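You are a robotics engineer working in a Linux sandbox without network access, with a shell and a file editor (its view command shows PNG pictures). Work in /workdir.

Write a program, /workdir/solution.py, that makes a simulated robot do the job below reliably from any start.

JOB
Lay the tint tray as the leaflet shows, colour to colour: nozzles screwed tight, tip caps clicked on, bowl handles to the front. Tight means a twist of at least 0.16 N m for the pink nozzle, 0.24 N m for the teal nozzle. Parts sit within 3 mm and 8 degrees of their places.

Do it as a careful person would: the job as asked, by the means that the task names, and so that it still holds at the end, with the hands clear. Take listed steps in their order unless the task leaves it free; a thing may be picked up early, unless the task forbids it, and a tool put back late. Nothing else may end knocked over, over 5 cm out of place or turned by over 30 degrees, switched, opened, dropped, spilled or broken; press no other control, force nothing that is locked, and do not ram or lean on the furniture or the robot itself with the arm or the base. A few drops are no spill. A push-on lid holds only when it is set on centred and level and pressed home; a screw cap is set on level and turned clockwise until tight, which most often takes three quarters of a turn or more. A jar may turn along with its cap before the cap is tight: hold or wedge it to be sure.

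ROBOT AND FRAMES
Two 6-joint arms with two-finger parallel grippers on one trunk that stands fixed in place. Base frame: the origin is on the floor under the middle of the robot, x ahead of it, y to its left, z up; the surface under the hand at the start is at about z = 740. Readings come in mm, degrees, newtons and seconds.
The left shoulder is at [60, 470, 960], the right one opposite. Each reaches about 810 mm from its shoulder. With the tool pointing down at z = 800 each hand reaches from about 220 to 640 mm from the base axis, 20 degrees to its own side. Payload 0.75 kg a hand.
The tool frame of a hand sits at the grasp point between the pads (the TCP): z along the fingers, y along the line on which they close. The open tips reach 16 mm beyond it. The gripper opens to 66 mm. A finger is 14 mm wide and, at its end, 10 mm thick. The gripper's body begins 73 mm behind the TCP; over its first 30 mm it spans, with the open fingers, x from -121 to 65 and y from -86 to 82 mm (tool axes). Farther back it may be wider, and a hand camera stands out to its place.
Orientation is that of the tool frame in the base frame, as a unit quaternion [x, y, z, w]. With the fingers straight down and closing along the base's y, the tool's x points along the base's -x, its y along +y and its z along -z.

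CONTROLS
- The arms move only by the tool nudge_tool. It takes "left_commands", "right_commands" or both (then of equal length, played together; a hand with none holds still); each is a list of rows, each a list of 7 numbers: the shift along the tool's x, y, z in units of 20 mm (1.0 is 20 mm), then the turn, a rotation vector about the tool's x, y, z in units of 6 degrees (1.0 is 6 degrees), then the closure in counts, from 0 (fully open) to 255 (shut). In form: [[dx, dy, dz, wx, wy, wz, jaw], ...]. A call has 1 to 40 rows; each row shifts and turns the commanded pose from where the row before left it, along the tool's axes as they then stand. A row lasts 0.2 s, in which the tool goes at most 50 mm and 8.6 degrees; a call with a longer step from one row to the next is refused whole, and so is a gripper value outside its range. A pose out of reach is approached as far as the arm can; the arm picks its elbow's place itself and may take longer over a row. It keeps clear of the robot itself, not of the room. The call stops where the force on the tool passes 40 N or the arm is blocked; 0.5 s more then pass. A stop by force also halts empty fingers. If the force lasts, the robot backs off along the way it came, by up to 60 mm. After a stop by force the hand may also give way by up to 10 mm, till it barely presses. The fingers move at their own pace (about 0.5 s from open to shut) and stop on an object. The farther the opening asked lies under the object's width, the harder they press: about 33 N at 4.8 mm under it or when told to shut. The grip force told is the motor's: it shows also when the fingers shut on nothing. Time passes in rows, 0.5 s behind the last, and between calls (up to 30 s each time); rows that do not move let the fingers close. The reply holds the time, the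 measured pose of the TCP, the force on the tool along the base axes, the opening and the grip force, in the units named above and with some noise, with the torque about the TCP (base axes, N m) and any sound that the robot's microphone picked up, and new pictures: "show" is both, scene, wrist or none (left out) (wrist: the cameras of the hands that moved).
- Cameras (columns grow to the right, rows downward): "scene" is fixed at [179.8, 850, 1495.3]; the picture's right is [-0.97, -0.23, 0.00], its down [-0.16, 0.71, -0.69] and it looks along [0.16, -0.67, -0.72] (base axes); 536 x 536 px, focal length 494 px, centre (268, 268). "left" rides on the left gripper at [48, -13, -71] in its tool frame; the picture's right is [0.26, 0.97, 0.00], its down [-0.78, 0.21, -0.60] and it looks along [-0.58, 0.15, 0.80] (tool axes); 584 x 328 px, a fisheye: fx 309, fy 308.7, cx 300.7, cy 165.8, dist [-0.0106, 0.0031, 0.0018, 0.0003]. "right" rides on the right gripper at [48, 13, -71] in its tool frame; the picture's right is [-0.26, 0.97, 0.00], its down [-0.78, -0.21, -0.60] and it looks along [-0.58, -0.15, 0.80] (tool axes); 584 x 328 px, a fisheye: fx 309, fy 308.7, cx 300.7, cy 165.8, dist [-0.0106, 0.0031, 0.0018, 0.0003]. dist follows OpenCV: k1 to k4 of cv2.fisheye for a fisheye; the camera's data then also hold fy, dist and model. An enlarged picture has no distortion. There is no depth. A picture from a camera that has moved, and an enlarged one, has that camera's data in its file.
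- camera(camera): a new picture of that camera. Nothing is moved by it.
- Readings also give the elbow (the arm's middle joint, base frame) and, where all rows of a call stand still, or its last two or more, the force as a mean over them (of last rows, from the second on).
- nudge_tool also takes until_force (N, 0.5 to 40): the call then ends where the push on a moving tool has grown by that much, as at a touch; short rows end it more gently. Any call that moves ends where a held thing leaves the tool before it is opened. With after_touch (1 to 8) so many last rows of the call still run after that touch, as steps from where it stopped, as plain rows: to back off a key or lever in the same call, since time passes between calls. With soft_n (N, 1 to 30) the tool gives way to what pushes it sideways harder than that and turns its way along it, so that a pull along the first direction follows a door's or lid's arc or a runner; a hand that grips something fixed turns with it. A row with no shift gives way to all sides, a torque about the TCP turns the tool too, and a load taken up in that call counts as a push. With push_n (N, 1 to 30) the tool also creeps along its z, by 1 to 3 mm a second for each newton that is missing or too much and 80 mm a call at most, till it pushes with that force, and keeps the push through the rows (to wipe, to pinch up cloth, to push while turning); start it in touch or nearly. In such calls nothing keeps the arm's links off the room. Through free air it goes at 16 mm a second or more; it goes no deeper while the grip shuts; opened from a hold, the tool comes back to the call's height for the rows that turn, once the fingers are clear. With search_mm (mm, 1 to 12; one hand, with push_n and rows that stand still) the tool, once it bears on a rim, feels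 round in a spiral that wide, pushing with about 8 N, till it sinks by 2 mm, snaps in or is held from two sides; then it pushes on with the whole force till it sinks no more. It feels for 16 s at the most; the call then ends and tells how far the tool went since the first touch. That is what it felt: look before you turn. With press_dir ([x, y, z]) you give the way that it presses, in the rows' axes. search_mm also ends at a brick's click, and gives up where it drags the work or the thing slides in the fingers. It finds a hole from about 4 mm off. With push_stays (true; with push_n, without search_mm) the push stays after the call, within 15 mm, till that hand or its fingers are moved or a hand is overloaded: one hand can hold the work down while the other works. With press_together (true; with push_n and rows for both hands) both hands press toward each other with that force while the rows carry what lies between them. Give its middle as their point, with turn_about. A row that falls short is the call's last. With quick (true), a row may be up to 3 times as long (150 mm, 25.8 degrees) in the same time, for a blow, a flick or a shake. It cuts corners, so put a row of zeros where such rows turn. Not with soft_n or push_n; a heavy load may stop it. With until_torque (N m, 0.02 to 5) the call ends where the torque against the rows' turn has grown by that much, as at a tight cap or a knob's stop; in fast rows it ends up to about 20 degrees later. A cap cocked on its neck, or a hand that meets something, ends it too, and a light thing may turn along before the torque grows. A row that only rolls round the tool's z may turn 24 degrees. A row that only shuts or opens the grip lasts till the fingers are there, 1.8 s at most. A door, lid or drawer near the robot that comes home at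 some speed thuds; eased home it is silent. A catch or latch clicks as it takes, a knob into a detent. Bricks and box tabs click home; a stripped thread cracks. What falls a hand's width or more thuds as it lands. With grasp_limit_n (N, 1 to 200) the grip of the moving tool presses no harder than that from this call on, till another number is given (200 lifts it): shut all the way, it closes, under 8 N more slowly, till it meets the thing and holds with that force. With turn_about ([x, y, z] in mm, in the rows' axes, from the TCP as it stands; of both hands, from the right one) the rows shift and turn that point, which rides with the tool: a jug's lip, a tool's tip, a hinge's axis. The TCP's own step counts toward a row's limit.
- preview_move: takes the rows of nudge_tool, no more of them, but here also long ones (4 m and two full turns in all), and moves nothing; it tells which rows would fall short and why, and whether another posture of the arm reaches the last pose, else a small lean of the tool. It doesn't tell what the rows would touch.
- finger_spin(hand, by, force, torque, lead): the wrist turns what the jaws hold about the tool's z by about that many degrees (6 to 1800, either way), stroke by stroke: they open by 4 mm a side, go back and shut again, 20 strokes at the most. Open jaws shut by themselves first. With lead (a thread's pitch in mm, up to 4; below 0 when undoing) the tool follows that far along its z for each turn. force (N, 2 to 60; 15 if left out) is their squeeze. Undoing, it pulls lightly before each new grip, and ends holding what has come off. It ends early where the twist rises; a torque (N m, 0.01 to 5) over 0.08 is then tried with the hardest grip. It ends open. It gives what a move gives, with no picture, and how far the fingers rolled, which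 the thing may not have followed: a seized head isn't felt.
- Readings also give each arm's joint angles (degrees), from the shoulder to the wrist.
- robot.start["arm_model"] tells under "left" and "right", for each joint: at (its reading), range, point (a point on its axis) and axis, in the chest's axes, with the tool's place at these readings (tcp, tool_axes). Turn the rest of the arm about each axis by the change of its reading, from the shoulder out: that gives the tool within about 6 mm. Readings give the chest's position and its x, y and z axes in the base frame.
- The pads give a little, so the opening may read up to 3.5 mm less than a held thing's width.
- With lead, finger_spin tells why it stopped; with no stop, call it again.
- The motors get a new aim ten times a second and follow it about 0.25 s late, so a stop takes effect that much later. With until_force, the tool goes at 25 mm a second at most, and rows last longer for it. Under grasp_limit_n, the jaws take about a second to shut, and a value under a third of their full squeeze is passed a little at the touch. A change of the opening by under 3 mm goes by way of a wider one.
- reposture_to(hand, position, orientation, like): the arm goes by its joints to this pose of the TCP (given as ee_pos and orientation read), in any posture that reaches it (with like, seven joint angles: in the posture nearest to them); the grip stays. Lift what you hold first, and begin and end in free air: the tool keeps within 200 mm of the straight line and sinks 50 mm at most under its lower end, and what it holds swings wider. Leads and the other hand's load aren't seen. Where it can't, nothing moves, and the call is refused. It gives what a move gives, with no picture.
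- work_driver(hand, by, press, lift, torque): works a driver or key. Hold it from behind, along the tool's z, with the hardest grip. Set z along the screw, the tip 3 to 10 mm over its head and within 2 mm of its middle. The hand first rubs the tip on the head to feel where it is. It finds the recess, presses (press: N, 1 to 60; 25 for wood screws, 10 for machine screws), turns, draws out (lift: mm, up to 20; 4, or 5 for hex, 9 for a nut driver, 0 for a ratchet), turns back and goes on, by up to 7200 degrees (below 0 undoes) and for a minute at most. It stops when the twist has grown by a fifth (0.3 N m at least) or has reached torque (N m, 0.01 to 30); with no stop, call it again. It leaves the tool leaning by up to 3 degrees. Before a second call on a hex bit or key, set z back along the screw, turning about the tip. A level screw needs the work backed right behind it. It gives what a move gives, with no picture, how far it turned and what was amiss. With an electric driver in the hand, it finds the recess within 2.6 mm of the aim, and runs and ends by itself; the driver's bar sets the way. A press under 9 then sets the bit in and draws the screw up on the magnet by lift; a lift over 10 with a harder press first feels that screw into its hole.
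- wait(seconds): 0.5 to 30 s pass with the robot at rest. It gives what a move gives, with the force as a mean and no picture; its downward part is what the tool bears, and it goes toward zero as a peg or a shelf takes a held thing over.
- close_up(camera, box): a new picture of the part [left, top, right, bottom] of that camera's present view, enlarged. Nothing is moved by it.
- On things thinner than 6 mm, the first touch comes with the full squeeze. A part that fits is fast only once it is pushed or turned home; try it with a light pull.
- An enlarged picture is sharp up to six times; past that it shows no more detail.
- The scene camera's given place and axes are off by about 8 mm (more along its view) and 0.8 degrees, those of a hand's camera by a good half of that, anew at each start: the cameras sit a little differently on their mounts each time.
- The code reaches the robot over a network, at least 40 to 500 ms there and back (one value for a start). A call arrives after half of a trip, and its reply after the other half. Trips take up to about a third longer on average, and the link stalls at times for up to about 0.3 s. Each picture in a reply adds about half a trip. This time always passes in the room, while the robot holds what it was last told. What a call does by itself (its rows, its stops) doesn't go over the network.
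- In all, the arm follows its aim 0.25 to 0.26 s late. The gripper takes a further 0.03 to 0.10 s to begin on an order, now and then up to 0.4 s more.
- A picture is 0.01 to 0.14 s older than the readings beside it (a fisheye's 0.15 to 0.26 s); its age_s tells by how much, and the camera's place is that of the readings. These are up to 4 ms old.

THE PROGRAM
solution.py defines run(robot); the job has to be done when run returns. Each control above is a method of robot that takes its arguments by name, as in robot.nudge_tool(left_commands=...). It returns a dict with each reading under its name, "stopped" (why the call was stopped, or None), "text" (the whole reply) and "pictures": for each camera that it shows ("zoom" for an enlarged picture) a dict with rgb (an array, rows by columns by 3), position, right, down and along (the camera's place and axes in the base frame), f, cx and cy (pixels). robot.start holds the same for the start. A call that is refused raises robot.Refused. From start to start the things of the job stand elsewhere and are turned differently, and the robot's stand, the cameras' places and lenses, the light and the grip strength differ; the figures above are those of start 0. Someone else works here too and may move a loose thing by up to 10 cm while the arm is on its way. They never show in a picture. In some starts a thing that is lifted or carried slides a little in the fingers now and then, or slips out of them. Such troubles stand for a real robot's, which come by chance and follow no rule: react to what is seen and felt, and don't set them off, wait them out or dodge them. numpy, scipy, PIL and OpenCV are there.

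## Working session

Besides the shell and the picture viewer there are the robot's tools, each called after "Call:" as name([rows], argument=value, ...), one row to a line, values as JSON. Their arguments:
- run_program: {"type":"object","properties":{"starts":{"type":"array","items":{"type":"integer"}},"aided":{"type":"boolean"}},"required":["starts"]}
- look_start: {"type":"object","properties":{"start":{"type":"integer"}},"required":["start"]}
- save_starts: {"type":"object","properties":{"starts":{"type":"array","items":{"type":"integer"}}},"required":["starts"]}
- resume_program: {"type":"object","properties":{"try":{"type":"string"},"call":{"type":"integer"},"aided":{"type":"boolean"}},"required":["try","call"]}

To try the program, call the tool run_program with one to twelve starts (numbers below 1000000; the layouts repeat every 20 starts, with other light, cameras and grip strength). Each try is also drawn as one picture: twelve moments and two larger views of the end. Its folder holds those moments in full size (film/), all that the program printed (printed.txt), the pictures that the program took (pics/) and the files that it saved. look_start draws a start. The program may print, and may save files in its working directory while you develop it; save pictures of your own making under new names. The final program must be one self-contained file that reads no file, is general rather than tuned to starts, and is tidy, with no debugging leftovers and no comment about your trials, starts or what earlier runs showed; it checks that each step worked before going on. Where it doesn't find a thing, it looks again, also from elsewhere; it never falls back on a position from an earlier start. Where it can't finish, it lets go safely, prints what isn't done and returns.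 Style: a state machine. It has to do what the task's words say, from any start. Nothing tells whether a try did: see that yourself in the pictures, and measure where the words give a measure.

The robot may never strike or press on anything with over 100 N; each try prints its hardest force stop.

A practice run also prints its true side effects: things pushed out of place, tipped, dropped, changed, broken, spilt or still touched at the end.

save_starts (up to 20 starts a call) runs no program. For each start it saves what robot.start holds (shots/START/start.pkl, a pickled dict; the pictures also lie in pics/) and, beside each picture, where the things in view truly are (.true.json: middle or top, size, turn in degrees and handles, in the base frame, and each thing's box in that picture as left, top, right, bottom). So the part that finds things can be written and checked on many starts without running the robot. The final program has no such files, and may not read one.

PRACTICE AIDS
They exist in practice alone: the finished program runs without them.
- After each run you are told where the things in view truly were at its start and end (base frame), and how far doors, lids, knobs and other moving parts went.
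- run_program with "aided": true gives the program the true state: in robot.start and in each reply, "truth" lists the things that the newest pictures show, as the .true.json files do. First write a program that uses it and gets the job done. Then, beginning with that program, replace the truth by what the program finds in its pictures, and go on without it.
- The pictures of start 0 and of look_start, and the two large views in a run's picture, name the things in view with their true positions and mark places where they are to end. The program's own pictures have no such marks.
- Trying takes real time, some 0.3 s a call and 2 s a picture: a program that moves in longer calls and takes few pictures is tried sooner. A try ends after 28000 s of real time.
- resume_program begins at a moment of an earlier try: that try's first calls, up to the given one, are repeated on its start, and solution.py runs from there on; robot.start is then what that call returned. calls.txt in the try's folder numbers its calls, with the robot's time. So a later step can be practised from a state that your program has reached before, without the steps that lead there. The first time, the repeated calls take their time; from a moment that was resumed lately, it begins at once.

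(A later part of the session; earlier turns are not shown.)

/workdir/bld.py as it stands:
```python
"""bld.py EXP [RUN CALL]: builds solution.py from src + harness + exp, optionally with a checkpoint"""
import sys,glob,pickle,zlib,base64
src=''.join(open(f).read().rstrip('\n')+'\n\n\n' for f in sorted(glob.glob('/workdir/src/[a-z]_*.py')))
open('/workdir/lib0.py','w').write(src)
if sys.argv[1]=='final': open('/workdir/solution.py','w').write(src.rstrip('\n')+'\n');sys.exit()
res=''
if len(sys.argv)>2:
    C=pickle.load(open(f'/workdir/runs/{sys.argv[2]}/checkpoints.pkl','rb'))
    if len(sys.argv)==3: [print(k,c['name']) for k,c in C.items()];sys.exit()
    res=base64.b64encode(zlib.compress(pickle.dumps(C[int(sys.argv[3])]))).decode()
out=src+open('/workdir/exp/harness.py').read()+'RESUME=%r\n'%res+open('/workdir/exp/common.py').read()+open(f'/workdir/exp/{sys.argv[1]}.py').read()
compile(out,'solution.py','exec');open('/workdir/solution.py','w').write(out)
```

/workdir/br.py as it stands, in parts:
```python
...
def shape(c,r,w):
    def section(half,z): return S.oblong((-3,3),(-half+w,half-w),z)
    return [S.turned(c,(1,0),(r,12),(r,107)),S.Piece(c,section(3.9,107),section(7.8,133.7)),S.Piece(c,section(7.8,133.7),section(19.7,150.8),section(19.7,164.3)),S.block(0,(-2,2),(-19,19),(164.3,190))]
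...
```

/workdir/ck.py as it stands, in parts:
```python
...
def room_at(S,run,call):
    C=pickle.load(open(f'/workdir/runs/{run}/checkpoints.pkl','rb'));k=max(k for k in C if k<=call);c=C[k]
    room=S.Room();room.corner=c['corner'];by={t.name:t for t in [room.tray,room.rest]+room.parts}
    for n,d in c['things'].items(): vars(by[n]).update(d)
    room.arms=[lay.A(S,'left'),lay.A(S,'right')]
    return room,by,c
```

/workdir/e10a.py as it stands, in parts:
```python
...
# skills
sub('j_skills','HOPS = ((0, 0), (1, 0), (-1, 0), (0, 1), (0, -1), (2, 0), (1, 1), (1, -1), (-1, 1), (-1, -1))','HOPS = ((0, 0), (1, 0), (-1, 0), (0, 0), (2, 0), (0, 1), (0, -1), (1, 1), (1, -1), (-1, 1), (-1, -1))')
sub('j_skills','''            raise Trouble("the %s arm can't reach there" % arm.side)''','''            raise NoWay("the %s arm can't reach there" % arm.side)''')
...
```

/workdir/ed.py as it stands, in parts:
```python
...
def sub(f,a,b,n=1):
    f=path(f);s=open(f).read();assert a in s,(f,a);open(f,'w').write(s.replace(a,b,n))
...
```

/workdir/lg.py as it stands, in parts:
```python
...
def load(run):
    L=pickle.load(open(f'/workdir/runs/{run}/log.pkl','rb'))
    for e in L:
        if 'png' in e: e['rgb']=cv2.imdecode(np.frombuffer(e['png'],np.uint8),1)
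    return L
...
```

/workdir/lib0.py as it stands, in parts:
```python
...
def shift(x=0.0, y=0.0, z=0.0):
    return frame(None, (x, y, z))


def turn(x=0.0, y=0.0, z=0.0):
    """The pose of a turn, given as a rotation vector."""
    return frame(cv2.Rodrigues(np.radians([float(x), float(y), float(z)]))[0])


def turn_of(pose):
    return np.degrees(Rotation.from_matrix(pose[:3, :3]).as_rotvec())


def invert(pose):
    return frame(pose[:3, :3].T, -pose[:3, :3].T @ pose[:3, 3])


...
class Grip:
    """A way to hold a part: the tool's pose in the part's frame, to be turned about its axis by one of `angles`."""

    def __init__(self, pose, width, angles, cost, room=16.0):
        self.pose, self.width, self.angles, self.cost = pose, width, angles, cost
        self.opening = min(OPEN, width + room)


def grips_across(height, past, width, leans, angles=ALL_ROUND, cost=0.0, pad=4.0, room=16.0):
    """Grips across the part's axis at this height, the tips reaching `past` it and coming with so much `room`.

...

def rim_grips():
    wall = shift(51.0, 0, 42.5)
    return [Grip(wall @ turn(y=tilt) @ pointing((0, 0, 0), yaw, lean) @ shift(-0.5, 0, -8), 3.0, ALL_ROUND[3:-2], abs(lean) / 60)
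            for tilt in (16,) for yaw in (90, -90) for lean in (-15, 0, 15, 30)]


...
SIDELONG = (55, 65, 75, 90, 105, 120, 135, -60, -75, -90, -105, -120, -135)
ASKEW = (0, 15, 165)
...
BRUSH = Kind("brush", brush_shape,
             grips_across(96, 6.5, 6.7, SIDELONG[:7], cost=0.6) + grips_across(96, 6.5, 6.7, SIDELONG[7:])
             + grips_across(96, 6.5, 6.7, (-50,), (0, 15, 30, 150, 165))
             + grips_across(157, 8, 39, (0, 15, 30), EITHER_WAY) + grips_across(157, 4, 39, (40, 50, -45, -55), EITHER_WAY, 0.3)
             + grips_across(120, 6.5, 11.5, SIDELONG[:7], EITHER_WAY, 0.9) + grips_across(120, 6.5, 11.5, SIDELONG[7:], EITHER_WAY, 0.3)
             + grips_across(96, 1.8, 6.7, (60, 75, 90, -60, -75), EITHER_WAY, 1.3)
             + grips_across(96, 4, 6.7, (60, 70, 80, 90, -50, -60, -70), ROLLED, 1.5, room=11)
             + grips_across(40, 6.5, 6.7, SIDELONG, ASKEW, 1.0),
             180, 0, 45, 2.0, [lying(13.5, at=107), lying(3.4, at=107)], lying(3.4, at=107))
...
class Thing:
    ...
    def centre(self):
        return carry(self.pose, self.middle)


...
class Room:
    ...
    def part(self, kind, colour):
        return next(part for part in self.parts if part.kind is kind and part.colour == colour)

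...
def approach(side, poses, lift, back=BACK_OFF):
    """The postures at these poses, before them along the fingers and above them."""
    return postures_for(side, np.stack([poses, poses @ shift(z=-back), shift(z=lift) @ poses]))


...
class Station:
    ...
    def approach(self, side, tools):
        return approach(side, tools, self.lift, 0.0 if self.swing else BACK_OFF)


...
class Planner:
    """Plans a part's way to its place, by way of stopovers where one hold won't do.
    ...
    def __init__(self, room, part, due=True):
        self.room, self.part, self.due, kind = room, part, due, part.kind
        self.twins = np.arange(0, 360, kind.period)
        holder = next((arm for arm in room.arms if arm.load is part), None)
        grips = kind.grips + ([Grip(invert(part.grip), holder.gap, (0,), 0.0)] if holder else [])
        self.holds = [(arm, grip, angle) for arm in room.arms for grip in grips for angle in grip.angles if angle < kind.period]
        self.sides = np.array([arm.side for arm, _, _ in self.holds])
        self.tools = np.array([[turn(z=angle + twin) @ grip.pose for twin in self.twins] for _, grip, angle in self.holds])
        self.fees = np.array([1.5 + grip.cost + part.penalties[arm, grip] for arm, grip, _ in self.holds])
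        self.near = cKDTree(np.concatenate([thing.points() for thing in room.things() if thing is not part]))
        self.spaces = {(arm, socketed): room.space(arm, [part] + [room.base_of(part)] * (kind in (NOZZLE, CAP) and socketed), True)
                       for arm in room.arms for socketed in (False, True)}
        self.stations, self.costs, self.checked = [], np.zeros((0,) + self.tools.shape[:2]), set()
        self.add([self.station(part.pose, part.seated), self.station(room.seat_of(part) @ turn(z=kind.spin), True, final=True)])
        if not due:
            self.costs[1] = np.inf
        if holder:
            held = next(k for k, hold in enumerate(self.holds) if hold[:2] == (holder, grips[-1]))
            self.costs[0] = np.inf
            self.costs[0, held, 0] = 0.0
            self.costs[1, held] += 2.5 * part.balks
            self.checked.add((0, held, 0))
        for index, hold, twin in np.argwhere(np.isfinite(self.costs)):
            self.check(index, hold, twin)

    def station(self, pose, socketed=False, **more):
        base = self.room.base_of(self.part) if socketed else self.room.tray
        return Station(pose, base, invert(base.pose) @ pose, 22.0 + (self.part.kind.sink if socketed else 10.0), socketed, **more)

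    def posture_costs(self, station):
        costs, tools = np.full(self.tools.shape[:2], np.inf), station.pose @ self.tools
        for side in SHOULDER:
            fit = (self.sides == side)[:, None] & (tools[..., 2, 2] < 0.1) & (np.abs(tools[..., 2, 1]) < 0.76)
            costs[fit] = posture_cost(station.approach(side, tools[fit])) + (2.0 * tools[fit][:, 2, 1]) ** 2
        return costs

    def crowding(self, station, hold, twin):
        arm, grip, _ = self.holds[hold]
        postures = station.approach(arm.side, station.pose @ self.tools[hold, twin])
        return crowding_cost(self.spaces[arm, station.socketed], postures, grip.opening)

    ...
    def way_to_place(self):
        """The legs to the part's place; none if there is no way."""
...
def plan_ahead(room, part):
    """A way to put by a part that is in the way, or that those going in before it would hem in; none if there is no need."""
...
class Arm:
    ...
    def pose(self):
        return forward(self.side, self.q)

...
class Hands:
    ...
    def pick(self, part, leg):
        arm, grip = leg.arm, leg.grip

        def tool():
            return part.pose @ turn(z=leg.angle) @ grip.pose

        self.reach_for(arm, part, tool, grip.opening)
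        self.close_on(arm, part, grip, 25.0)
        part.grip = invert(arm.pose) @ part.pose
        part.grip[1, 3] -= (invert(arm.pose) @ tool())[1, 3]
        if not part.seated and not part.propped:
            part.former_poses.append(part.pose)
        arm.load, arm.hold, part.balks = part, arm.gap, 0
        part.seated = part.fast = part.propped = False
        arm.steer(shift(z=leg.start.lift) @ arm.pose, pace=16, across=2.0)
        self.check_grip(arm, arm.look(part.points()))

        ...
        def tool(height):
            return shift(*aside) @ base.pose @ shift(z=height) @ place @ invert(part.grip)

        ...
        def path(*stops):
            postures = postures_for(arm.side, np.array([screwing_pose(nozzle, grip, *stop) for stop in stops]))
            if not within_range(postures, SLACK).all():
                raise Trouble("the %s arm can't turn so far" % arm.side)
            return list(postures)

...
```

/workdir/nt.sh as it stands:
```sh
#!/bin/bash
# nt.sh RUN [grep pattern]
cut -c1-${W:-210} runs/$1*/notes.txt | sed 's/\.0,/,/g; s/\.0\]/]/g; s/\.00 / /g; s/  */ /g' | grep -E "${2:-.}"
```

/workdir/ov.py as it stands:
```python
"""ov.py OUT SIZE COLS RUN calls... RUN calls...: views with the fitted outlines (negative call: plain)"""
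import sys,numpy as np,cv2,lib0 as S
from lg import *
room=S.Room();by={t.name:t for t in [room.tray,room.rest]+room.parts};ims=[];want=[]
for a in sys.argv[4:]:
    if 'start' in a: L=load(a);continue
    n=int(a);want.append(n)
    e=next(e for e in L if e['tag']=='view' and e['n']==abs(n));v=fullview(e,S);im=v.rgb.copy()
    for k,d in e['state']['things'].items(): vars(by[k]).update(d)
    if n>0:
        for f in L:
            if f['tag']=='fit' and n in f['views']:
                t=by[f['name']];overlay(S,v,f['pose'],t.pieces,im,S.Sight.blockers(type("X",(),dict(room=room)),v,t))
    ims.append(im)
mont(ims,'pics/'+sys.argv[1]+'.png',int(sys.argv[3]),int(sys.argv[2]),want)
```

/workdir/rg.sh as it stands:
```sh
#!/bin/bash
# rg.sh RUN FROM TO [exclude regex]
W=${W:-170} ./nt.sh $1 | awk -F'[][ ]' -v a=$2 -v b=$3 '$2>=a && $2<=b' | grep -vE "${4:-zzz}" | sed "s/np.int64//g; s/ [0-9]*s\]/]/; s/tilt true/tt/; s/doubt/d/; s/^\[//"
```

```bash
cd /workdir; export OMP_NUM_THREADS=1 OPENBLAS_NUM_THREADS=1; cat > /tmp/a.py <<'E'
import sys;sys.path.insert(0,'/workdir')
import numpy as np,lib0 as S,ck,p4,lay,dbg,itertools
S.note=lambda *a:None
np.set_printoptions(precision=1,suppress=True,linewidth=170)
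room,by,c=ck.room_at(S,'036_start67',1033);p=by['teal brush'];arm=room.arms[0]
for h,w,rm in ((96,6.7,11),(102,6.7,11),(112,9,11),(120,11.5,11),(128,14,11),(157,39,11),(176,38,11)):
    res=[]
    for past,lean,a in itertools.product((1.8,3,4.5),list(range(-80,-15,5))+list(range(20,100,5)),list(range(-50,55,5))+list(range(130,235,5))):
        g=S.grips_across(h,past,w,(lean,),room=rm)[0];tool=p.pose@S.turn(z=a)@g.pose
        if tool[2,2]>.1 or abs(tool[2,1])>.76: continue
        Q=S.approach(arm.side,tool,32)
        if np.isnan(Q).any(): continue
        m=np.minimum(Q-S.JOINT_LOW,S.JOINT_HIGH-Q).min(axis=0)
        if m.min()<-1: continue
        wv=min(dbg.why(S,room,arm,q,round(g.opening),[p]) for q in Q)
        if wv[0]>-1: res.append((round(float(min(m.min(),2*wv[0]+2)),1),round(float(wv[0]),1),wv[1],past,lean,a,'j%d %.0f'%(m.argmin(),m.min())))
    print(h,len(res),*sorted(res)[::-1][:5],sep='\n    ')
E
python /tmp/a.py
```

```text
96
    0
102
    3
    (0.8, 0.4, 'rail-pink tube', 1.8, -55, 140, 'j1 1')
    (0.4, 0.3, 'rail-table', 3, -55, 140, 'j1 0')
    (-0.0, -0.7, 'rail-table', 4.5, -55, 140, 'j1 -0')
112
    18
    (2.1, 0.5, 'fingA-brush rest', 1.8, -55, 140, 'j1 2')
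    (1.8, -0.0, 'fingA-brush rest', 3, -55, 140, 'j1 2')
    (1.8, -0.1, 'rail-pink tube', 3, -60, 140, 'j1 2')
    (1.8, -0.1, 'rail-pink tube', 1.8, -60, 140, 'j1 2')
    (1.6, -0.1, 'rail-pink tube', 4.5, -60, 140, 'j1 2')
120
    10
    (1.2, 1.6, 'fingA-brush rest', 1.8, -60, 145, 'j1 1')
    (1.1, -0.2, 'fingA-brush rest', 1.8, -55, 145, 'j1 1')
    (1.1, -0.5, 'fingA-brush rest', 1.8, -60, 140, 'j1 3')
    (0.9, 1.2, 'fingA-brush rest', 3, -60, 145, 'j1 1')
    (0.8, -0.6, 'fingB-brush rest', 1.8, 65, -35, 'j1 1')
128
    3
    (0.8, -0.6, 'fingA-brush rest', 1.8, -65, 145, 'j1 2')
    (0.0, -1.0, 'fingA-brush rest', 3, -65, 145, 'j1 2')
    (-0.8, -0.6, 'fingA-brush rest', 1.8, -60, 150, 'j1 -1')
157
    4
    (-0.2, -0.8, 'fingA-pink brush', 1.8, -55, 155, 'j1 -0')
    (-0.3, 0.2, 'fingA-brush rest', 1.8, -60, 155, 'j1 -0')
    (-0.7, -0.5, 'fingA-table', 3, -60, 155, 'j1 -1')
    (-0.7, -0.8, 'fingB-pink brush', 1.8, 65, -25, 'j1 -1')
176
    25
    (2.4, 0.8, 'fingA-table', 1.8, -60, 155, 'j1 2')
    (2.2, 0.5, 'bracket-pink bowl', 1.8, 65, -25, 'j1 2')
    (2.1, 0.4, 'fingA-pink brush', 1.8, -55, 155, 'j1 2')
    (2.0, 1.1, 'fingA-table', 1.8, -65, 155, 'j1 2')
    (1.9, -0.0, 'fingB-table', 1.8, 80, -30, 'j1 2')
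```

```bash
cd /workdir; for r in $(ls runs | grep -E 'start(7|27|47)$'); do echo $r; W=200 ./nt.sh $r 'PLAN.*brush|TROUBLE|placed.*brush' | head -12; done; cat p1.py | head -50
```

```text
003_start7
020_start7
027_start7
[205 349s] TROUBLE the pink nozzle is not in the hand
028_start7
035_start47
[131 308s] TROUBLE the pink nozzle is not where it was
[134 313s] TROUBLE the right arm finds no free way
[137 332s] TROUBLE the right arm finds no free way
[138 347s] TROUBLE the right arm finds no free way
[140 364s] TROUBLE the right arm finds no free way
[141 380s] TROUBLE the right arm finds no free way
[142 398s] TROUBLE the right arm finds no free way
[144 416s] TROUBLE the right arm finds no free way
[145 429s] TROUBLE the right arm finds no free way
[146 447s] TROUBLE the right arm finds no free way
[147 465s] TROUBLE the right arm finds no free way
[148 479s] TROUBLE the right arm finds no free way
import sys,time,os,numpy as np,lib0 as S
from lay import *
import dbg
WHY=os.environ.get('WHY','').split(',');ONLY=os.environ.get('ONLY')
def show(room,p,l):
    m=S.carry(S.invert(room.tray.pose)@l.end.pose,p.middle)
    return '%s%d%s'%(l.arm.side[0],p.kind.grips.index(l.grip),'' if 0 else '>s' if l.end.socketed else '>%d,%d,%d'%tuple(m))
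def put(p,l): p.pose=l.end.pose@S.turn(z=l.spin);p.seated=l.end.socketed
for st in map(int,sys.argv[1:]):
    room=build(S,st);t=time.time();out=[]
    for p in room.parts:
        if p.kind is S.BRUSH and (not ONLY or 'brush' in ONLY):
            for l in S.plan_ahead(room,p):
                out.append('[%s %s %.0f]'%(p.name[0],show(room,p,l),l.cost));put(p,l)
    for kind in S.LEAFLET:
        todo=[p for p in room.parts if p.kind is kind];skip=ONLY and kind.name not in ONLY;skip or out.append('|'+kind.name[:3])
        while todo:
            p=todo[0] if skip else S.best_first(room,todo);todo.remove(p)
            if p.name in WHY: print(p.name,'here',p.centre().round());dbg.station(S,room,p,p.pose);os.environ.get('GOAL') and dbg.station(S,room,p,room.seat_of(p),range(p.kind.spin,360,p.kind.period),True)
            if not skip:
                P=S.Planner(room,p);w=P.way_to_place()
                c='%.1f'%w[0].cost if w else 'FAIL(%d,%d)'%tuple(np.isfinite(P.costs[:2]).sum(axis=(1,2)))
                out.append(p.name[0]+':'+c+('('+' '.join(show(room,p,l) for l in w)+')' if len(w)>1 else ''))
            p.pose=room.seat_of(p)@S.turn(z=p.kind.spin);p.seated=p.done=True
    print(st,*out,'%.0fs'%(time.time()-t),flush=True)cut: 'runs/003_start7*/notes.txt': No such file or directory
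```

```bash
cd /workdir; export OMP_NUM_THREADS=1 OPENBLAS_NUM_THREADS=1; cp -r src src_ctx10; cat ed.py; cat > e11a.py <<'E'
from ed import *
sub('d_parts','''    """A way to hold a part: the tool's pose in the part's frame, to be turned about its axis by one of `angles`."""

    def __init__(self, pose, width, angles, cost, room=16.0):
        self.pose, self.width, self.angles, self.cost = pose, width, angles, cost
''','''    """A way to hold a part: the tool's pose in the part's frame, to be turned about its axis by one of `angles`.

    Fingers that close askew on a lying part first move it by `slew`.
    """

    def __init__(self, pose, width, angles, cost, room=16.0, slew=None):
        self.pose, self.width, self.angles, self.cost = pose, width, angles, cost
        self.slews, self.slew = slew is not None, np.eye(4) if slew is None else slew
''')
sub('d_parts','''def rim_grips():''','''def slewing_grips(height, width):
    """Grips for a thin part that lies across the arm's reach."""
    return [Grip(grip.pose, width, (0, 15, 165), grip.cost + abs(skew) / 10, 28.0, shift(z=height) @ turn(x=skew) @ shift(z=-height))
            for grip in grips_across(height, 5, width, (55, 70, -55, -70), cost=1.0) for skew in (-35, -22, 22, 35)]


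def rim_grips():''')
sub('d_parts','''             + grips_across(40, 6.5, 6.7, SIDELONG, ASKEW, 1.0),''','''             + grips_across(40, 6.5, 6.7, SIDELONG, ASKEW, 1.0) + slewing_grips(96, 6.7),''')
sub('f_plan','''        self.fees =''','''        self.slews = np.array([grip.slew for _, grip, _ in self.holds])[:, None]
        self.fees =''')
sub('f_plan','''        if not due:
            self.costs[1] = np.inf
''','''        if not due:
            self.costs[1] = np.inf
        if part.seated:
            self.costs[0, [grip.slews for _, grip, _ in self.holds]] = np.inf
''')
sub('f_plan','''    def posture_costs(self, station):
        costs, tools = np.full(self.tools.shape[:2], np.inf), station.pose @ self.tools
''','''    def tools_at(self, station, holds=slice(None)):
        tools = self.tools[holds]
        return station.pose @ (self.slews[holds] @ tools if station.pose is self.part.pose else tools)

    def posture_costs(self, station):
        costs, tools = np.full(self.tools.shape[:2], np.inf), self.tools_at(station)
''')
sub('f_plan','''station.approach(arm.side, station.pose @ self.tools[hold, twin])''','''station.approach(arm.side, self.tools_at(station, hold)[twin])''')
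sub('j_skills','''            return part.pose @ turn(z=leg.angle) @ grip.pose
''','''            return part.pose @ grip.slew @ turn(z=leg.angle) @ grip.pose
''')
sub('j_skills','''        part.grip = invert(arm.pose) @ part.pose
''','''        part.grip = invert(arm.pose) @ part.pose @ grip.slew
''')
E
python e11a.py; python bld.py z1; cat > /tmp/a.py <<'E'
import sys;sys.path.insert(0,'/workdir')
import numpy as np,lib0 as S,ck,p4,lay
S.note=lambda *a:None
np.set_printoptions(precision=1,suppress=True,linewidth=170)
def show(way): return [(l.arm.side,S.BRUSH.grips.index(l.grip),int(S.turn_of(l.grip.slew)[0]),int(l.angle),round(float(l.cost),1)) for l in way]
for call in (63,1033,1140):
    room,by,c=ck.room_at(S,'036_start67',call)
    for n in ('teal brush','pink brush')[:1+(call<1100)]:
        p=by[n];print(call,n,p.centre(),p.pose[:3,2],show(S.Planner(room,p).way_to_place()),'ahead',show(S.plan_ahead(room,p)))
E
time python /tmp/a.py
```

```text
def path(f): return '/workdir/'+(f if '.' in f else 'src/%s.py'%f)
def sub(f,a,b,n=1):
    f=path(f);s=open(f).read();assert a in s,(f,a);open(f,'w').write(s.replace(a,b,n))
def between(f,a,b,new):
    f=path(f);s=open(f).read();i=s.index(a);j=s.index(b,i) if b else len(s);open(f,'w').write(s[:i]+new+s[j:])
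63 teal brush [695.1 110.5 754. ] [-0.1  1.   0. ] [] ahead []
63 pink brush [639.1 133.8 754.2] [ 0.1 -1.   0. ] [('left', 3, 0, 30, 6.5)] ahead []
1033 teal brush [697.1 113.5 754.3] [-0.1  1.   0. ] [] ahead []
1033 pink brush [639.4 136.2 754.9] [ 0.1 -1.  -0. ] [('left', 50, 0, 15, 7.8), ('left', 13, 0, 180, 2.8)] ahead []
1140 teal brush [693.8 111.3 753.9] [-0.1  1.   0. ] [] ahead []
real	0m27.952s
user	0m27.546s
sys	0m0.248s
```

```bash
cd /workdir; W=200 ./nt.sh 036_start55 'PLAN|TROUBLE|DROP' | head -40;  ./rg.sh 036_start55 905 1030 'STATE|miss|fit tray|pushed' | head -70
```

```text
[0 0s] WILL DROP {'pink brush': 0.6444528789203832, 'teal nozzle': 0.6128733005584398}
[62 177s] PLAN pink brush [('left', 8, np.int64(180), 6.7, array([-10., 23., 22.]))]
[102 257s] PLAN teal bottle [('left', 3, np.int64(195), 2.4, 'F')]
[158 347s] PLAN pink bottle [('left', 46, np.int64(180), 8.5, array([-21., -25., 5.]))]
[252 477s] PLAN teal brush [('left', 59, np.int64(0), 8.7, array([ 60., 140., 7.])), ('left', 7, np.int64(165), 6.7, array([ 38., 156., 22.]))]
[299 560s] PLAN teal brush [('left', 7, np.int64(165), 6.7, array([ 38., 156., 22.]))]
[348 644s] PLAN pink bottle [('left', 4, np.int64(195), 3.6, 'F')]
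[401 721s] PLAN pink nozzle [('left', 4, np.int64(105), 3, 'F')]
[524 939s] PLAN teal nozzle [('right', 4, np.int64(165), 3, 'F')]
[548 989s] DROPPED teal nozzle [421.19 -37.54 901.32] teal nozzle [420, -39, 765] yaw -74.0 tilt 0
[548 989s] TROUBLE dropped on purpose
[559 1009s] PLAN teal nozzle [('left', 2, np.int64(75), 2.4, 'F')]
[724 1272s] PLAN pink tip cap [('left', 2, np.int64(120), 2.1, 'F')]
[766 1335s] PLAN teal tip cap [('right', 4, np.int64(135), 2.7, 'F')]
[821 1412s] PLAN teal tube [('right', 20, np.int64(15), 10.8, array([-68., -28., 33.])), ('left', 2, np.int64(0), 6.8, array([66., 92., 7.])), ('left', 30, np.int64(180), 1.5, 'F')]
[998 1642s] PLAN teal tube [('left', 2, np.int64(0), 6.2, array([66., 92., 7.])), ('left', 30, np.int64(180), 1.5, 'F')]
[1001 1658s] TROUBLE the pink brush is not where it was
[1120 2064s] PLAN teal tube [('left', 18, np.int64(15), 6, array([66., 92., 7.])), ('left', 30, np.int64(180), 1.5, 'F')]
[1174 2164s] PLAN teal tube [('left', 30, np.int64(0), 1.5, 'F')]
[1224 2233s] PLAN pink tube [('right', 43, np.int64(165), 10.2, array([ -23., -138., 33.])), ('left', 15, np.int64(0), 5.6, 'F')]
[1278 2346s] PLAN pink tube [('left', 15, np.int64(0), 5.6, 'F')]
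[1346 2439s] PLAN teal brush [('left', 7, np.int64(165), 3.5, 'F')]
[1411 2528s] PLAN pink bowl [('left', 5, np.int64(90), 2.3, 'F')]
[1465 2605s] PLAN teal bowl [('left', 2, np.int64(285), 2.6, 'F')]
[1629 2809s] PLAN pink tube [('left', 30, np.int64(0), 1.5, 'F')]
908] HOP 0 0 height 5.89
911] fit teal tube weak n [33] sup 0.38 moved [-0.51 -0.22 -0.16] 0.1deg d 0.5 err [-2.31 2.95 -2.77] tt 81 mine 96.1
923] HOP 2 0 height 5.39
926] fit teal tube weak n [28] sup 0.32 moved [-0.57 -0.2 -0.23] 0.2deg d 0.5 err [-2.25 2.95 -2.84] tt 81 mine 95.8
938] HOP 0 1 height 5.39
941] fit teal tube weak n [26] sup 0.30 moved [-0.52 -0.19 -0.22] 0.2deg d 0.5 err [-2.05 2.8 -3.09] tt 82 mine 96.1
953] HOP 0 -1 height 5.25
956] fit teal tube OK n [98] sup 0.87 moved [ 1.01 -2.39 1.2 ] 12.6deg d 1.9 err [-0.91 0.86 -0.83] tt 83 mine 83.9
973] HOP 1 1 height 4.78
976] fit teal tube OK n [98] sup 0.93 moved [ 0.09 -0.28 0.24] 9.5deg d 2.0 err [-0.87 -0.66 -2.87] tt 88 mine 88.4
990] HOP 1 -1 height 2.37
998] fit teal tube OK n [60] sup 0.61 moved [2.66 3.72 0.32] 4.4deg d 1.8 err [-0.29 1.51 -6.46] tt 85 mine 95.2
998] placed teal tube False -9.59
998] PLAN teal tube [('left', 2, (0), 6.2, array([66., 92., 7.])), ('left', 30, (180), 1.5, 'F')]
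1001] fit pink tube weak n [0] sup 0 moved [0. 0. 0.] 0.0deg d 7.8 err [1.3 0.12 0.8 ] tt 94 mine 94.3
1001] fit teal tube OK n [26] sup 0.81 moved [1.63 2.94 0.41] 1.5deg d 2.3 err [ 1.33 4.45 -6.05] tt 85 mine 94.6
1001] fit pink brush DENIED n [4] sup 0.10 moved [ 0.37 -0.19 0.01] 2.6deg d 7.6 err [-16.18 17.65 0.95] tt 90 mine 90.0
1001] fit pink brush DENIED n [4] sup 0.11 moved [-0.1 -1.37 0.01] 3.7deg d 16.3 err [-16.18 17.65 0.95] tt 90 mine 90.0
1001] TROUBLE the pink brush is not where it was
1007] fit pink bottle OK n [28 9 33] sup 1 moved [-0.26 1.67 -0.41] 0.2deg d 2.0 err [ 0.59 4.15 -0.07] tt 0 mine 0.3
1007] fit teal bottle OK n [26 5 31] sup 1 moved [-0.48 1.22 -0.32] 0.5deg d 2.3 err [ 1.55 4.25 -0.44] tt 0 mine 0.7
1007] fit pink nozzle OK n [ 0 0 21] sup 0.88 moved [ 1.31 -1.08 0.32] 0.5deg d 3.0 err [ 1.26 5.18 -0.1 ] tt 0 mine 0.2
1007] fit teal nozzle OK n [10 12 26] sup 1 moved [ 1.52 -0.61 0.36] 0.4deg d 1.8 err [ 1.19 4.63 -0.17] tt 0 mine 0.1
1007] fit pink tip cap OK n [ 0 0 17] sup 1 moved [ 0.41 -0.35 0.17] 0.1deg d 3.2 err [ 1.32 4.88 -1. ] tt 0 mine 0.1
1007] fit teal tip cap OK n [ 2 8 12] sup 0.88 moved [0.26 0.37 0.3 ] 0.1deg d 1.9 err [ 1.48 4.99 -1. ] tt 0 mine 0.2
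1007] fit pink tube OK n [ 0 15 6] sup 1 moved [ 2.61 1.09 -0.55] 3.5deg d 3.7 err [3.91 1.21 0.24] tt 94 mine 94.8
1007] fit teal tube OK n [29 6 0] sup 0.59 moved [ 0.21 -0.17 0.49] 2.5deg d 2.5 err [ 1.55 4.28 -5.55] tt 85 mine 95.1
1007] fit pink brush DENIED n [5 6 3] sup 0.12 moved [ 0.44 -2.8 1.01] 3.0deg d 6.9 err [-16.18 17.65 0.95] tt 90 mine 90.0
1007] fit teal brush OK n [ 46 113 47] sup 1 moved [0.98 2.13 0.71] 1.1deg d 2.1 err [-1.48 1.1 -0.39] tt 90 mine 90.1
1007] fit pink bowl weak n [0 0 0] sup 0 moved [ 0. -0. 0.] 0.0deg d 4.6 err [-3.52 3.96 0.58] tt 0 mine 0.2
1007] fit teal bowl weak n [0 0 0] sup 0 moved [0. 0. 0.] 0.0deg d 4.6 err [-2.75 2.03 -0.19] tt 0 mine 0.2
1007] find pink brush 0.84 0.00
1007] find pink brush 0.74 0.00
1007] find pink brush 0.66 0.00
1007] seated? pink brush 2 0.03
1007] find pink brush 0.72 0.00
1029] cand pink brush [0.4 0.39] sup 0.52 [355.52 162.45 750.42] [ 0.34 0.94 -0. ]
1029] cand pink brush [0.42 0.41] sup 0.53 [351.8 157.96 760.48] [0.34 0.94 0. ]
1029] cand pink brush [0.36] sup 0.02 [280.65 35.26 750.42] [ 0.68 -0.73 -0. ]
1029] find pink brush 0.84 0.45
1029] cand pink brush [0.4 0.39] sup 0.52 [355.52 162.45 750.42] [ 0.34 0.94 -0. ]
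1029] cand pink brush [0.42 0.41] sup 0.53 [351.8 157.96 760.48] [0.34 0.94 0. ]
1029] cand pink brush [0.36] sup 0.02 [280.65 35.26 750.42] [ 0.68 -0.73 -0. ]
1029] find pink brush 0.74 0.45
1029] cand pink brush [0.4 0.39] sup 0.52 [355.52 162.45 750.42] [ 0.34 0.94 -0. ]
1029] cand pink brush [0.42 0.41] sup 0.53 [351.8 157.96 760.48] [0.34 0.94 0. ]
1029] cand pink brush [0.36] sup 0.02 [280.65 35.26 750.42] [ 0.68 -0.73 -0. ]
1029] find pink brush 0.66 0.45
1029] cand pink brush [0.4] sup 0.55 [353.42 160.98 757.97] [0.3 0.94 0.18]
1029] cand pink brush [0.46 0.45] sup 0.54 [350.91 153.92 758.17] [ 0.37 0.9 -0.22]
1029] cand pink brush [0.4 0.4] sup 0.53 [352.74 159.09 757.89] [0.34 0.94 0. ]
1029] cand pink brush [0.44 0.41 0.04] sup 0.24 [666.58 278.82 750.37] [ 0.8 0.58 -0.16]
1029] cand pink brush [0.44 0.42 0.04] sup 0.23 [665.51 276.53 751.35] [ 0.8 0.57 -0.17]
1029] find pink brush 0.72 0.48
```

```bash
cd /workdir; export OMP_NUM_THREADS=1 OPENBLAS_NUM_THREADS=1; ./rg.sh 036_start55 821 912 'STATE|miss|fit tray' | head -44; python - <<'E'
from lg import *
L=load('036_start55');print([e['n'] for e in L if e['tag']=='view' and 820<e['n']<1010])
E
```

```text
821] fit teal tip cap OK n [30] sup 1 moved [ 0.03 -0.05 -0.13] 0.0deg d 0.8 err [ 0.8 0.52 -1.96] tt 0 mine 0.3
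821] placed teal tip cap True 0.00
821] PLAN teal tube [('right', 20, (15), 10.8, array([-68., -28., 33.])), ('left', 2, (0), 6.8, array([66., 92., 7.])), ('left', 30, (180
823] fit pink tube OK n [15] sup 1 moved [ 1.54 -1.79 -0.08] 3.7deg d 3.0 err [1.3 0.12 0.8 ] tt 94 mine 94.3
823] fit teal tube OK n [33] sup 1 moved [ 0.96 -0.46 -0.26] 3.0deg d 2.3 err [ 0.69 1.61 -0.63] tt 94 mine 95.9
823] fit pink brush OK n [37] sup 0.95 moved [-3.38 -1.28 0.77] 1.9deg d 3.1 err [-1.94 -2.23 0.74] tt 90 mine 89.8
825] fit teal tube OK n [115] sup 0.95 moved [-0.81 -0.3 -0.69] 5.0deg d 1.3 err [-0.12 1.3 -1.32] tt 94 mine 94.5
829] fit teal tube OK n [99] sup 0.94 moved [-0.16 0.06 -0.33] 0.2deg d 1.2 err [-0.28 1.36 -1.66] tt 94 mine 94.8
835] gap 27.30
839] fit teal tube OK n [71] sup 0.71 moved [-1.03 -0.17 0.09] 0.4deg d 0.4 err [ 0.53 1.25 -1.35] tt 93 mine 94.2
841] fit teal tube OK n [42] sup 0.86 moved [ 0.05 -0.07 0.04] 0.1deg d 0.5 err [ 0.4 0.17 -0.95] tt 95 mine 95.8
841] fit pink tube weak n [0] sup 0 moved [0. 0. 0.] 0.0deg d 7.8 err [1.3 0.12 0.8 ] tt 94 mine 94.3
841] fit pink brush OK n [27] sup 1 moved [1.76 0.88 0.21] 0.2deg d 2.9 err [-0.18 -1.35 0.95] tt 90 mine 90.0
841] fit teal brush OK n [64] sup 1 moved [-1.75 0.95 -0.13] 1.7deg d 2.2 err [-2.46 -1.03 -1.1 ] tt 90 mine 90.5
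843] fit teal tube OK n [73] sup 0.66 moved [ 0.07 -0.25 0.41] 1.1deg d 0.5 err [-2.13 3.12 -0.06] tt 95 mine 94.9
848] fit teal tube OK n [62] sup 0.60 moved [-0.02 -0.12 0.03] 0.3deg d 0.5 err [-2.18 2.44 0.31] tt 96 mine 95.6
861] pushed [ 5.9 12.4 8. ] [288.51 77.32 785.25]
862] HOP 0 0 height 7.31
865] fit teal tube weak n [35] sup 0.37 moved [-0.39 -0. -0.33] 0.5deg d 0.5 err [-1.66 2.84 -2.26] tt 83 mine 96.4
877] pushed [-3.8 -6.1 7.1] [290.27 75.71 784.53]
878] HOP 1 0 height 6.57
881] fit teal tube weak n [33] sup 0.37 moved [-0.47 -0.24 -0.09] 0.2deg d 0.5 err [-1.88 2.82 -2.7 ] tt 80 mine 96.2
892] pushed [0.7 0.9 7.9] [288.29 73.41 784.32]
893] HOP -1 0 height 6.01
896] fit teal tube weak n [33] sup 0.38 moved [-0.45 -0.24 -0.11] 0.2deg d 0.5 err [-1.92 2.42 -3.02] tt 81 mine 96.1
907] pushed [0.6 3.1 7.6] [289.43 76.39 783.73]
908] HOP 0 0 height 5.89
911] fit teal tube weak n [33] sup 0.38 moved [-0.51 -0.22 -0.16] 0.1deg d 0.5 err [-2.31 2.95 -2.77] tt 81 mine 96.1
[821, 823, 825, 829, 839, 841, 843, 844, 848, 849, 865, 866, 881, 882, 896, 897, 911, 912, 926, 927, 941, 942, 956, 957, 976, 977, 997, 998, 1001, 1003, 1005, 1007]
```

```bash
cd /workdir; export OMP_NUM_THREADS=1 OPENBLAS_NUM_THREADS=1; python ov.py t 400 3 036_start55 843 844 865 998 -1003 -1005
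```

```text
(no output)
```

View /workdir/pics/t.png

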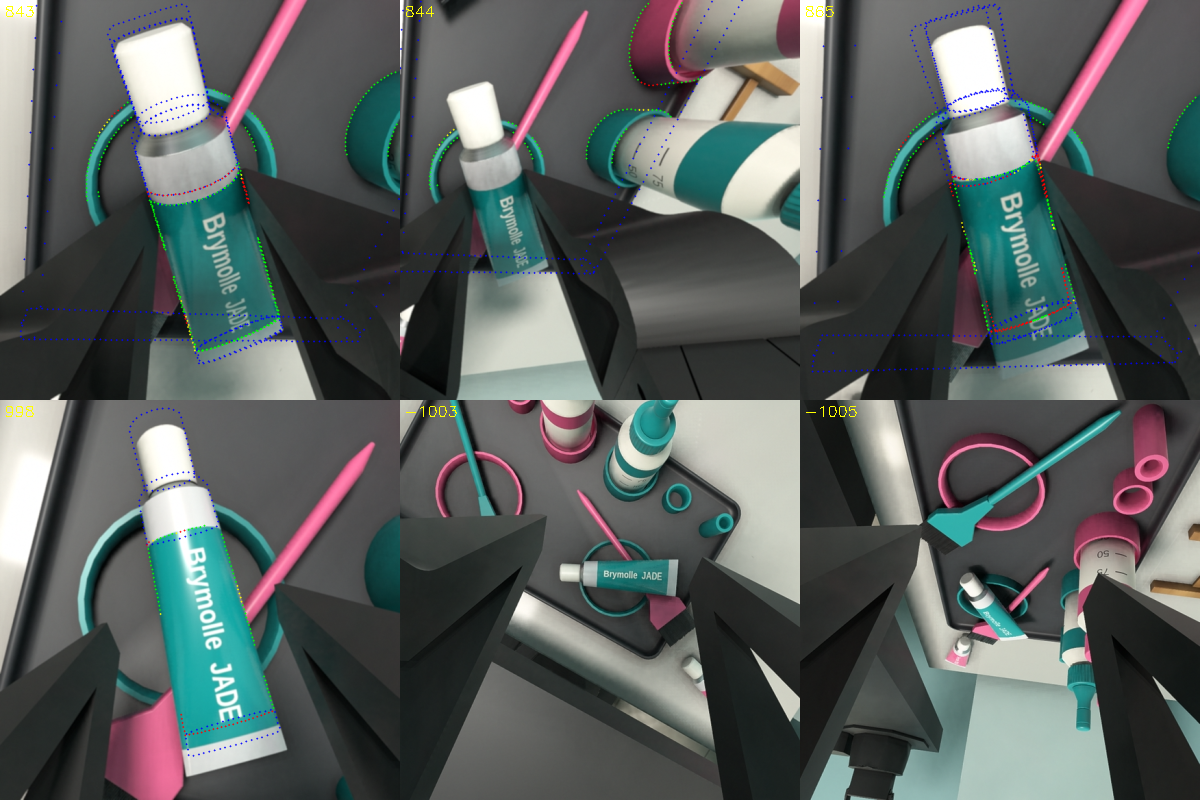

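```bash
cd /workdir; export OMP_NUM_THREADS=1 OPENBLAS_NUM_THREADS=1; python - <<'E'
from lg import *
L=load('036_start44');print([e['n'] for e in L if e['tag']=='view' and 987<e['n']<1030])
E
python ov.py t 400 3 036_start44 -995 -997 -999 -1023 -1025 -1027; cat lg.py; cat fi.py | head -40
```

```text
[995, 997, 999, 1002, 1004, 1007, 1009, 1011, 1013, 1015, 1017, 1019, 1021, 1023, 1025, 1027]
import pickle,cv2,numpy as np,sys
def load(run):
    L=pickle.load(open(f'/workdir/runs/{run}/log.pkl','rb'))
    for e in L:
        if 'png' in e: e['rgb']=cv2.imdecode(np.frombuffer(e['png'],np.uint8),1)
    return L
def mont(ims,out,n=3,size=None,labels=None):
    ims=[i if size is None else cv2.resize(i,(size,int(size*i.shape[0]/i.shape[1])),interpolation=cv2.INTER_AREA) for i in ims]
    h=max(i.shape[0] for i in ims);w=max(i.shape[1] for i in ims)
    M=np.zeros((h*((len(ims)+n-1)//n),w*n,3),np.uint8)
    for k,i in enumerate(ims):
        i=i.copy()
        if labels: cv2.putText(i,str(labels[k]),(4,16),0,0.5,(255,255,0),1)
        M[k//n*h:k//n*h+i.shape[0],k%n*w:k%n*w+i.shape[1]]=i
    cv2.imwrite(out,M[...,::-1])
def toview(e,S):
    p=e['pose'];v=S.View(dict(rgb=e['rgb'],position=p[:3,3],right=p[:3,0],down=p[:3,1],along=p[:3,2],f=e['f'],cx=e['c'][0],cy=e['c'][1]))
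    return v
def rectify(v,o,ex,ey,xr,yr,s,grid=10):
    X,Y=np.meshgrid(np.arange(xr[0],xr[1],1/s)+.5/s,np.arange(yr[1],yr[0],-1/s)-.5/s)
    P=np.array(o,float)+X[...,None]*np.array(ex)+Y[...,None]*np.array(ey)
    p=(v.project(P)-.5).astype(np.float32);im=cv2.remap(v.rgb,p[...,0],p[...,1],cv2.INTER_CUBIC)
    if grid:
        ov=im.copy()
        for x in range(int(np.ceil(xr[0]/grid))*grid,int(xr[1]),grid):
            c=int((x-xr[0])*s);cv2.line(ov,(c,0),(c,im.shape[0]),(0,0,255),1);cv2.putText(im,str(x),(c+2,im.shape[0]-4),0,.35,(0,0,255),1);cv2.putText(ov,str(x),(c+2,im.shape[0]-4),0,.35,(0,0,255),1)
        for y in range(int(np.ceil(yr[0]/grid))*grid,int(yr[1]),grid):
            c=int((yr[1]-y)*s);cv2.line(ov,(0,c),(im.shape[1],c),(0,0,255),1);cv2.putText(im,str(y),(2,c-2),0,.35,(0,0,255),1);cv2.putText(ov,str(y),(2,c-2),0,.35,(0,0,255),1)
        im=cv2.addWeighted(im,.65,ov,.35,0)
    return im
def overlay(S,v,pose,pieces,im=None,others=(),edges=True):
    im=v.rgb.copy() if im is None else im
    for p in S.patches(v,pose,pieces):
        if p.piece.colour==0:
            for q in p.border(8)[1]: cv2.circle(im,tuple(np.floor(np.clip(q,-1e4,1e4)).astype(int)),1,(0,0,255),-1)
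    pt,sp,n,c=S.outline(v,pose,pieces,others)
    if len(sp):
        off,good=S.find_edges(v,sp,n,c,3)
        for q,o,g in zip(sp,off,good): cv2.circle(im,tuple(np.floor(q).astype(int)),1,(0,255,0) if g and abs(o)<1.6 else (255,255,0) if g else (255,0,0),-1)
    return im
def fullview(e,S):
    if e['side']=='scene': return toview(e,S)
    v=toview(e,S);d=e['state']['arms'][e['side']];P=S.forward(e['side'],d['angles']+d['offset'])
    v.fingers=S.patches(v,P,S.hand_shape(e['side'],d['gap'])[:2],1.5*v.scale_at(P[:3,3]));v.n=e['n'];return v
import sys,os,time,numpy as np,lib0 as S
from lg import *
from lay import *
np.set_printoptions(precision=2,suppress=True)
V=os.environ.get('V')
S.note=lambda *a:V and any(V in str(x) for x in a[:2]) and print(*a)
for r in sys.argv[1:]:
    E=[e for e in load(r) if e['tag']=='view' and e['side']];views=[fullview(e,S) for e in E];T={}
    for v in views: v.doubt=1.5
    T=truths(int(r.split('start')[1])%20)
    room=S.Room();room.tray.pose=E[0]['state']['things']['tray']['pose'];true=tpose(S,'tray',T['tint tray']);room.corner=E[0]['state']['corner']
    c=S.find_corner(views[:4],room.tray.pose);t=time.time();S.Finder(room,S.Sight(room)).find(views)
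    o=[]
    for p in room.parts:
        if p.pose is None: o.append(p.name+' MISSING');continue
        if tname(p) not in T: continue
        w=room.tray.pose@S.invert(true)@tpose(S,tname(p),T[tname(p)]);d=S.norm(p.centre()-S.carry(w,p.middle))
        a=S.angle_between(w[:3,0 if p.kind is S.BOWL else 2],p.pose[:3,0 if p.kind is S.BOWL else 2])
        o.append('%.0f/%.0f'%(d,a) if d<6 and a<6 else '%s %.0f/%.0f'%(p.name,d,a))
    print(r[4:],'corner',None if c is None else (c+(true-room.tray.pose)[:2,3]).round(),' '.join(o),'%.0fs'%(time.time()-t),flush=True)
```

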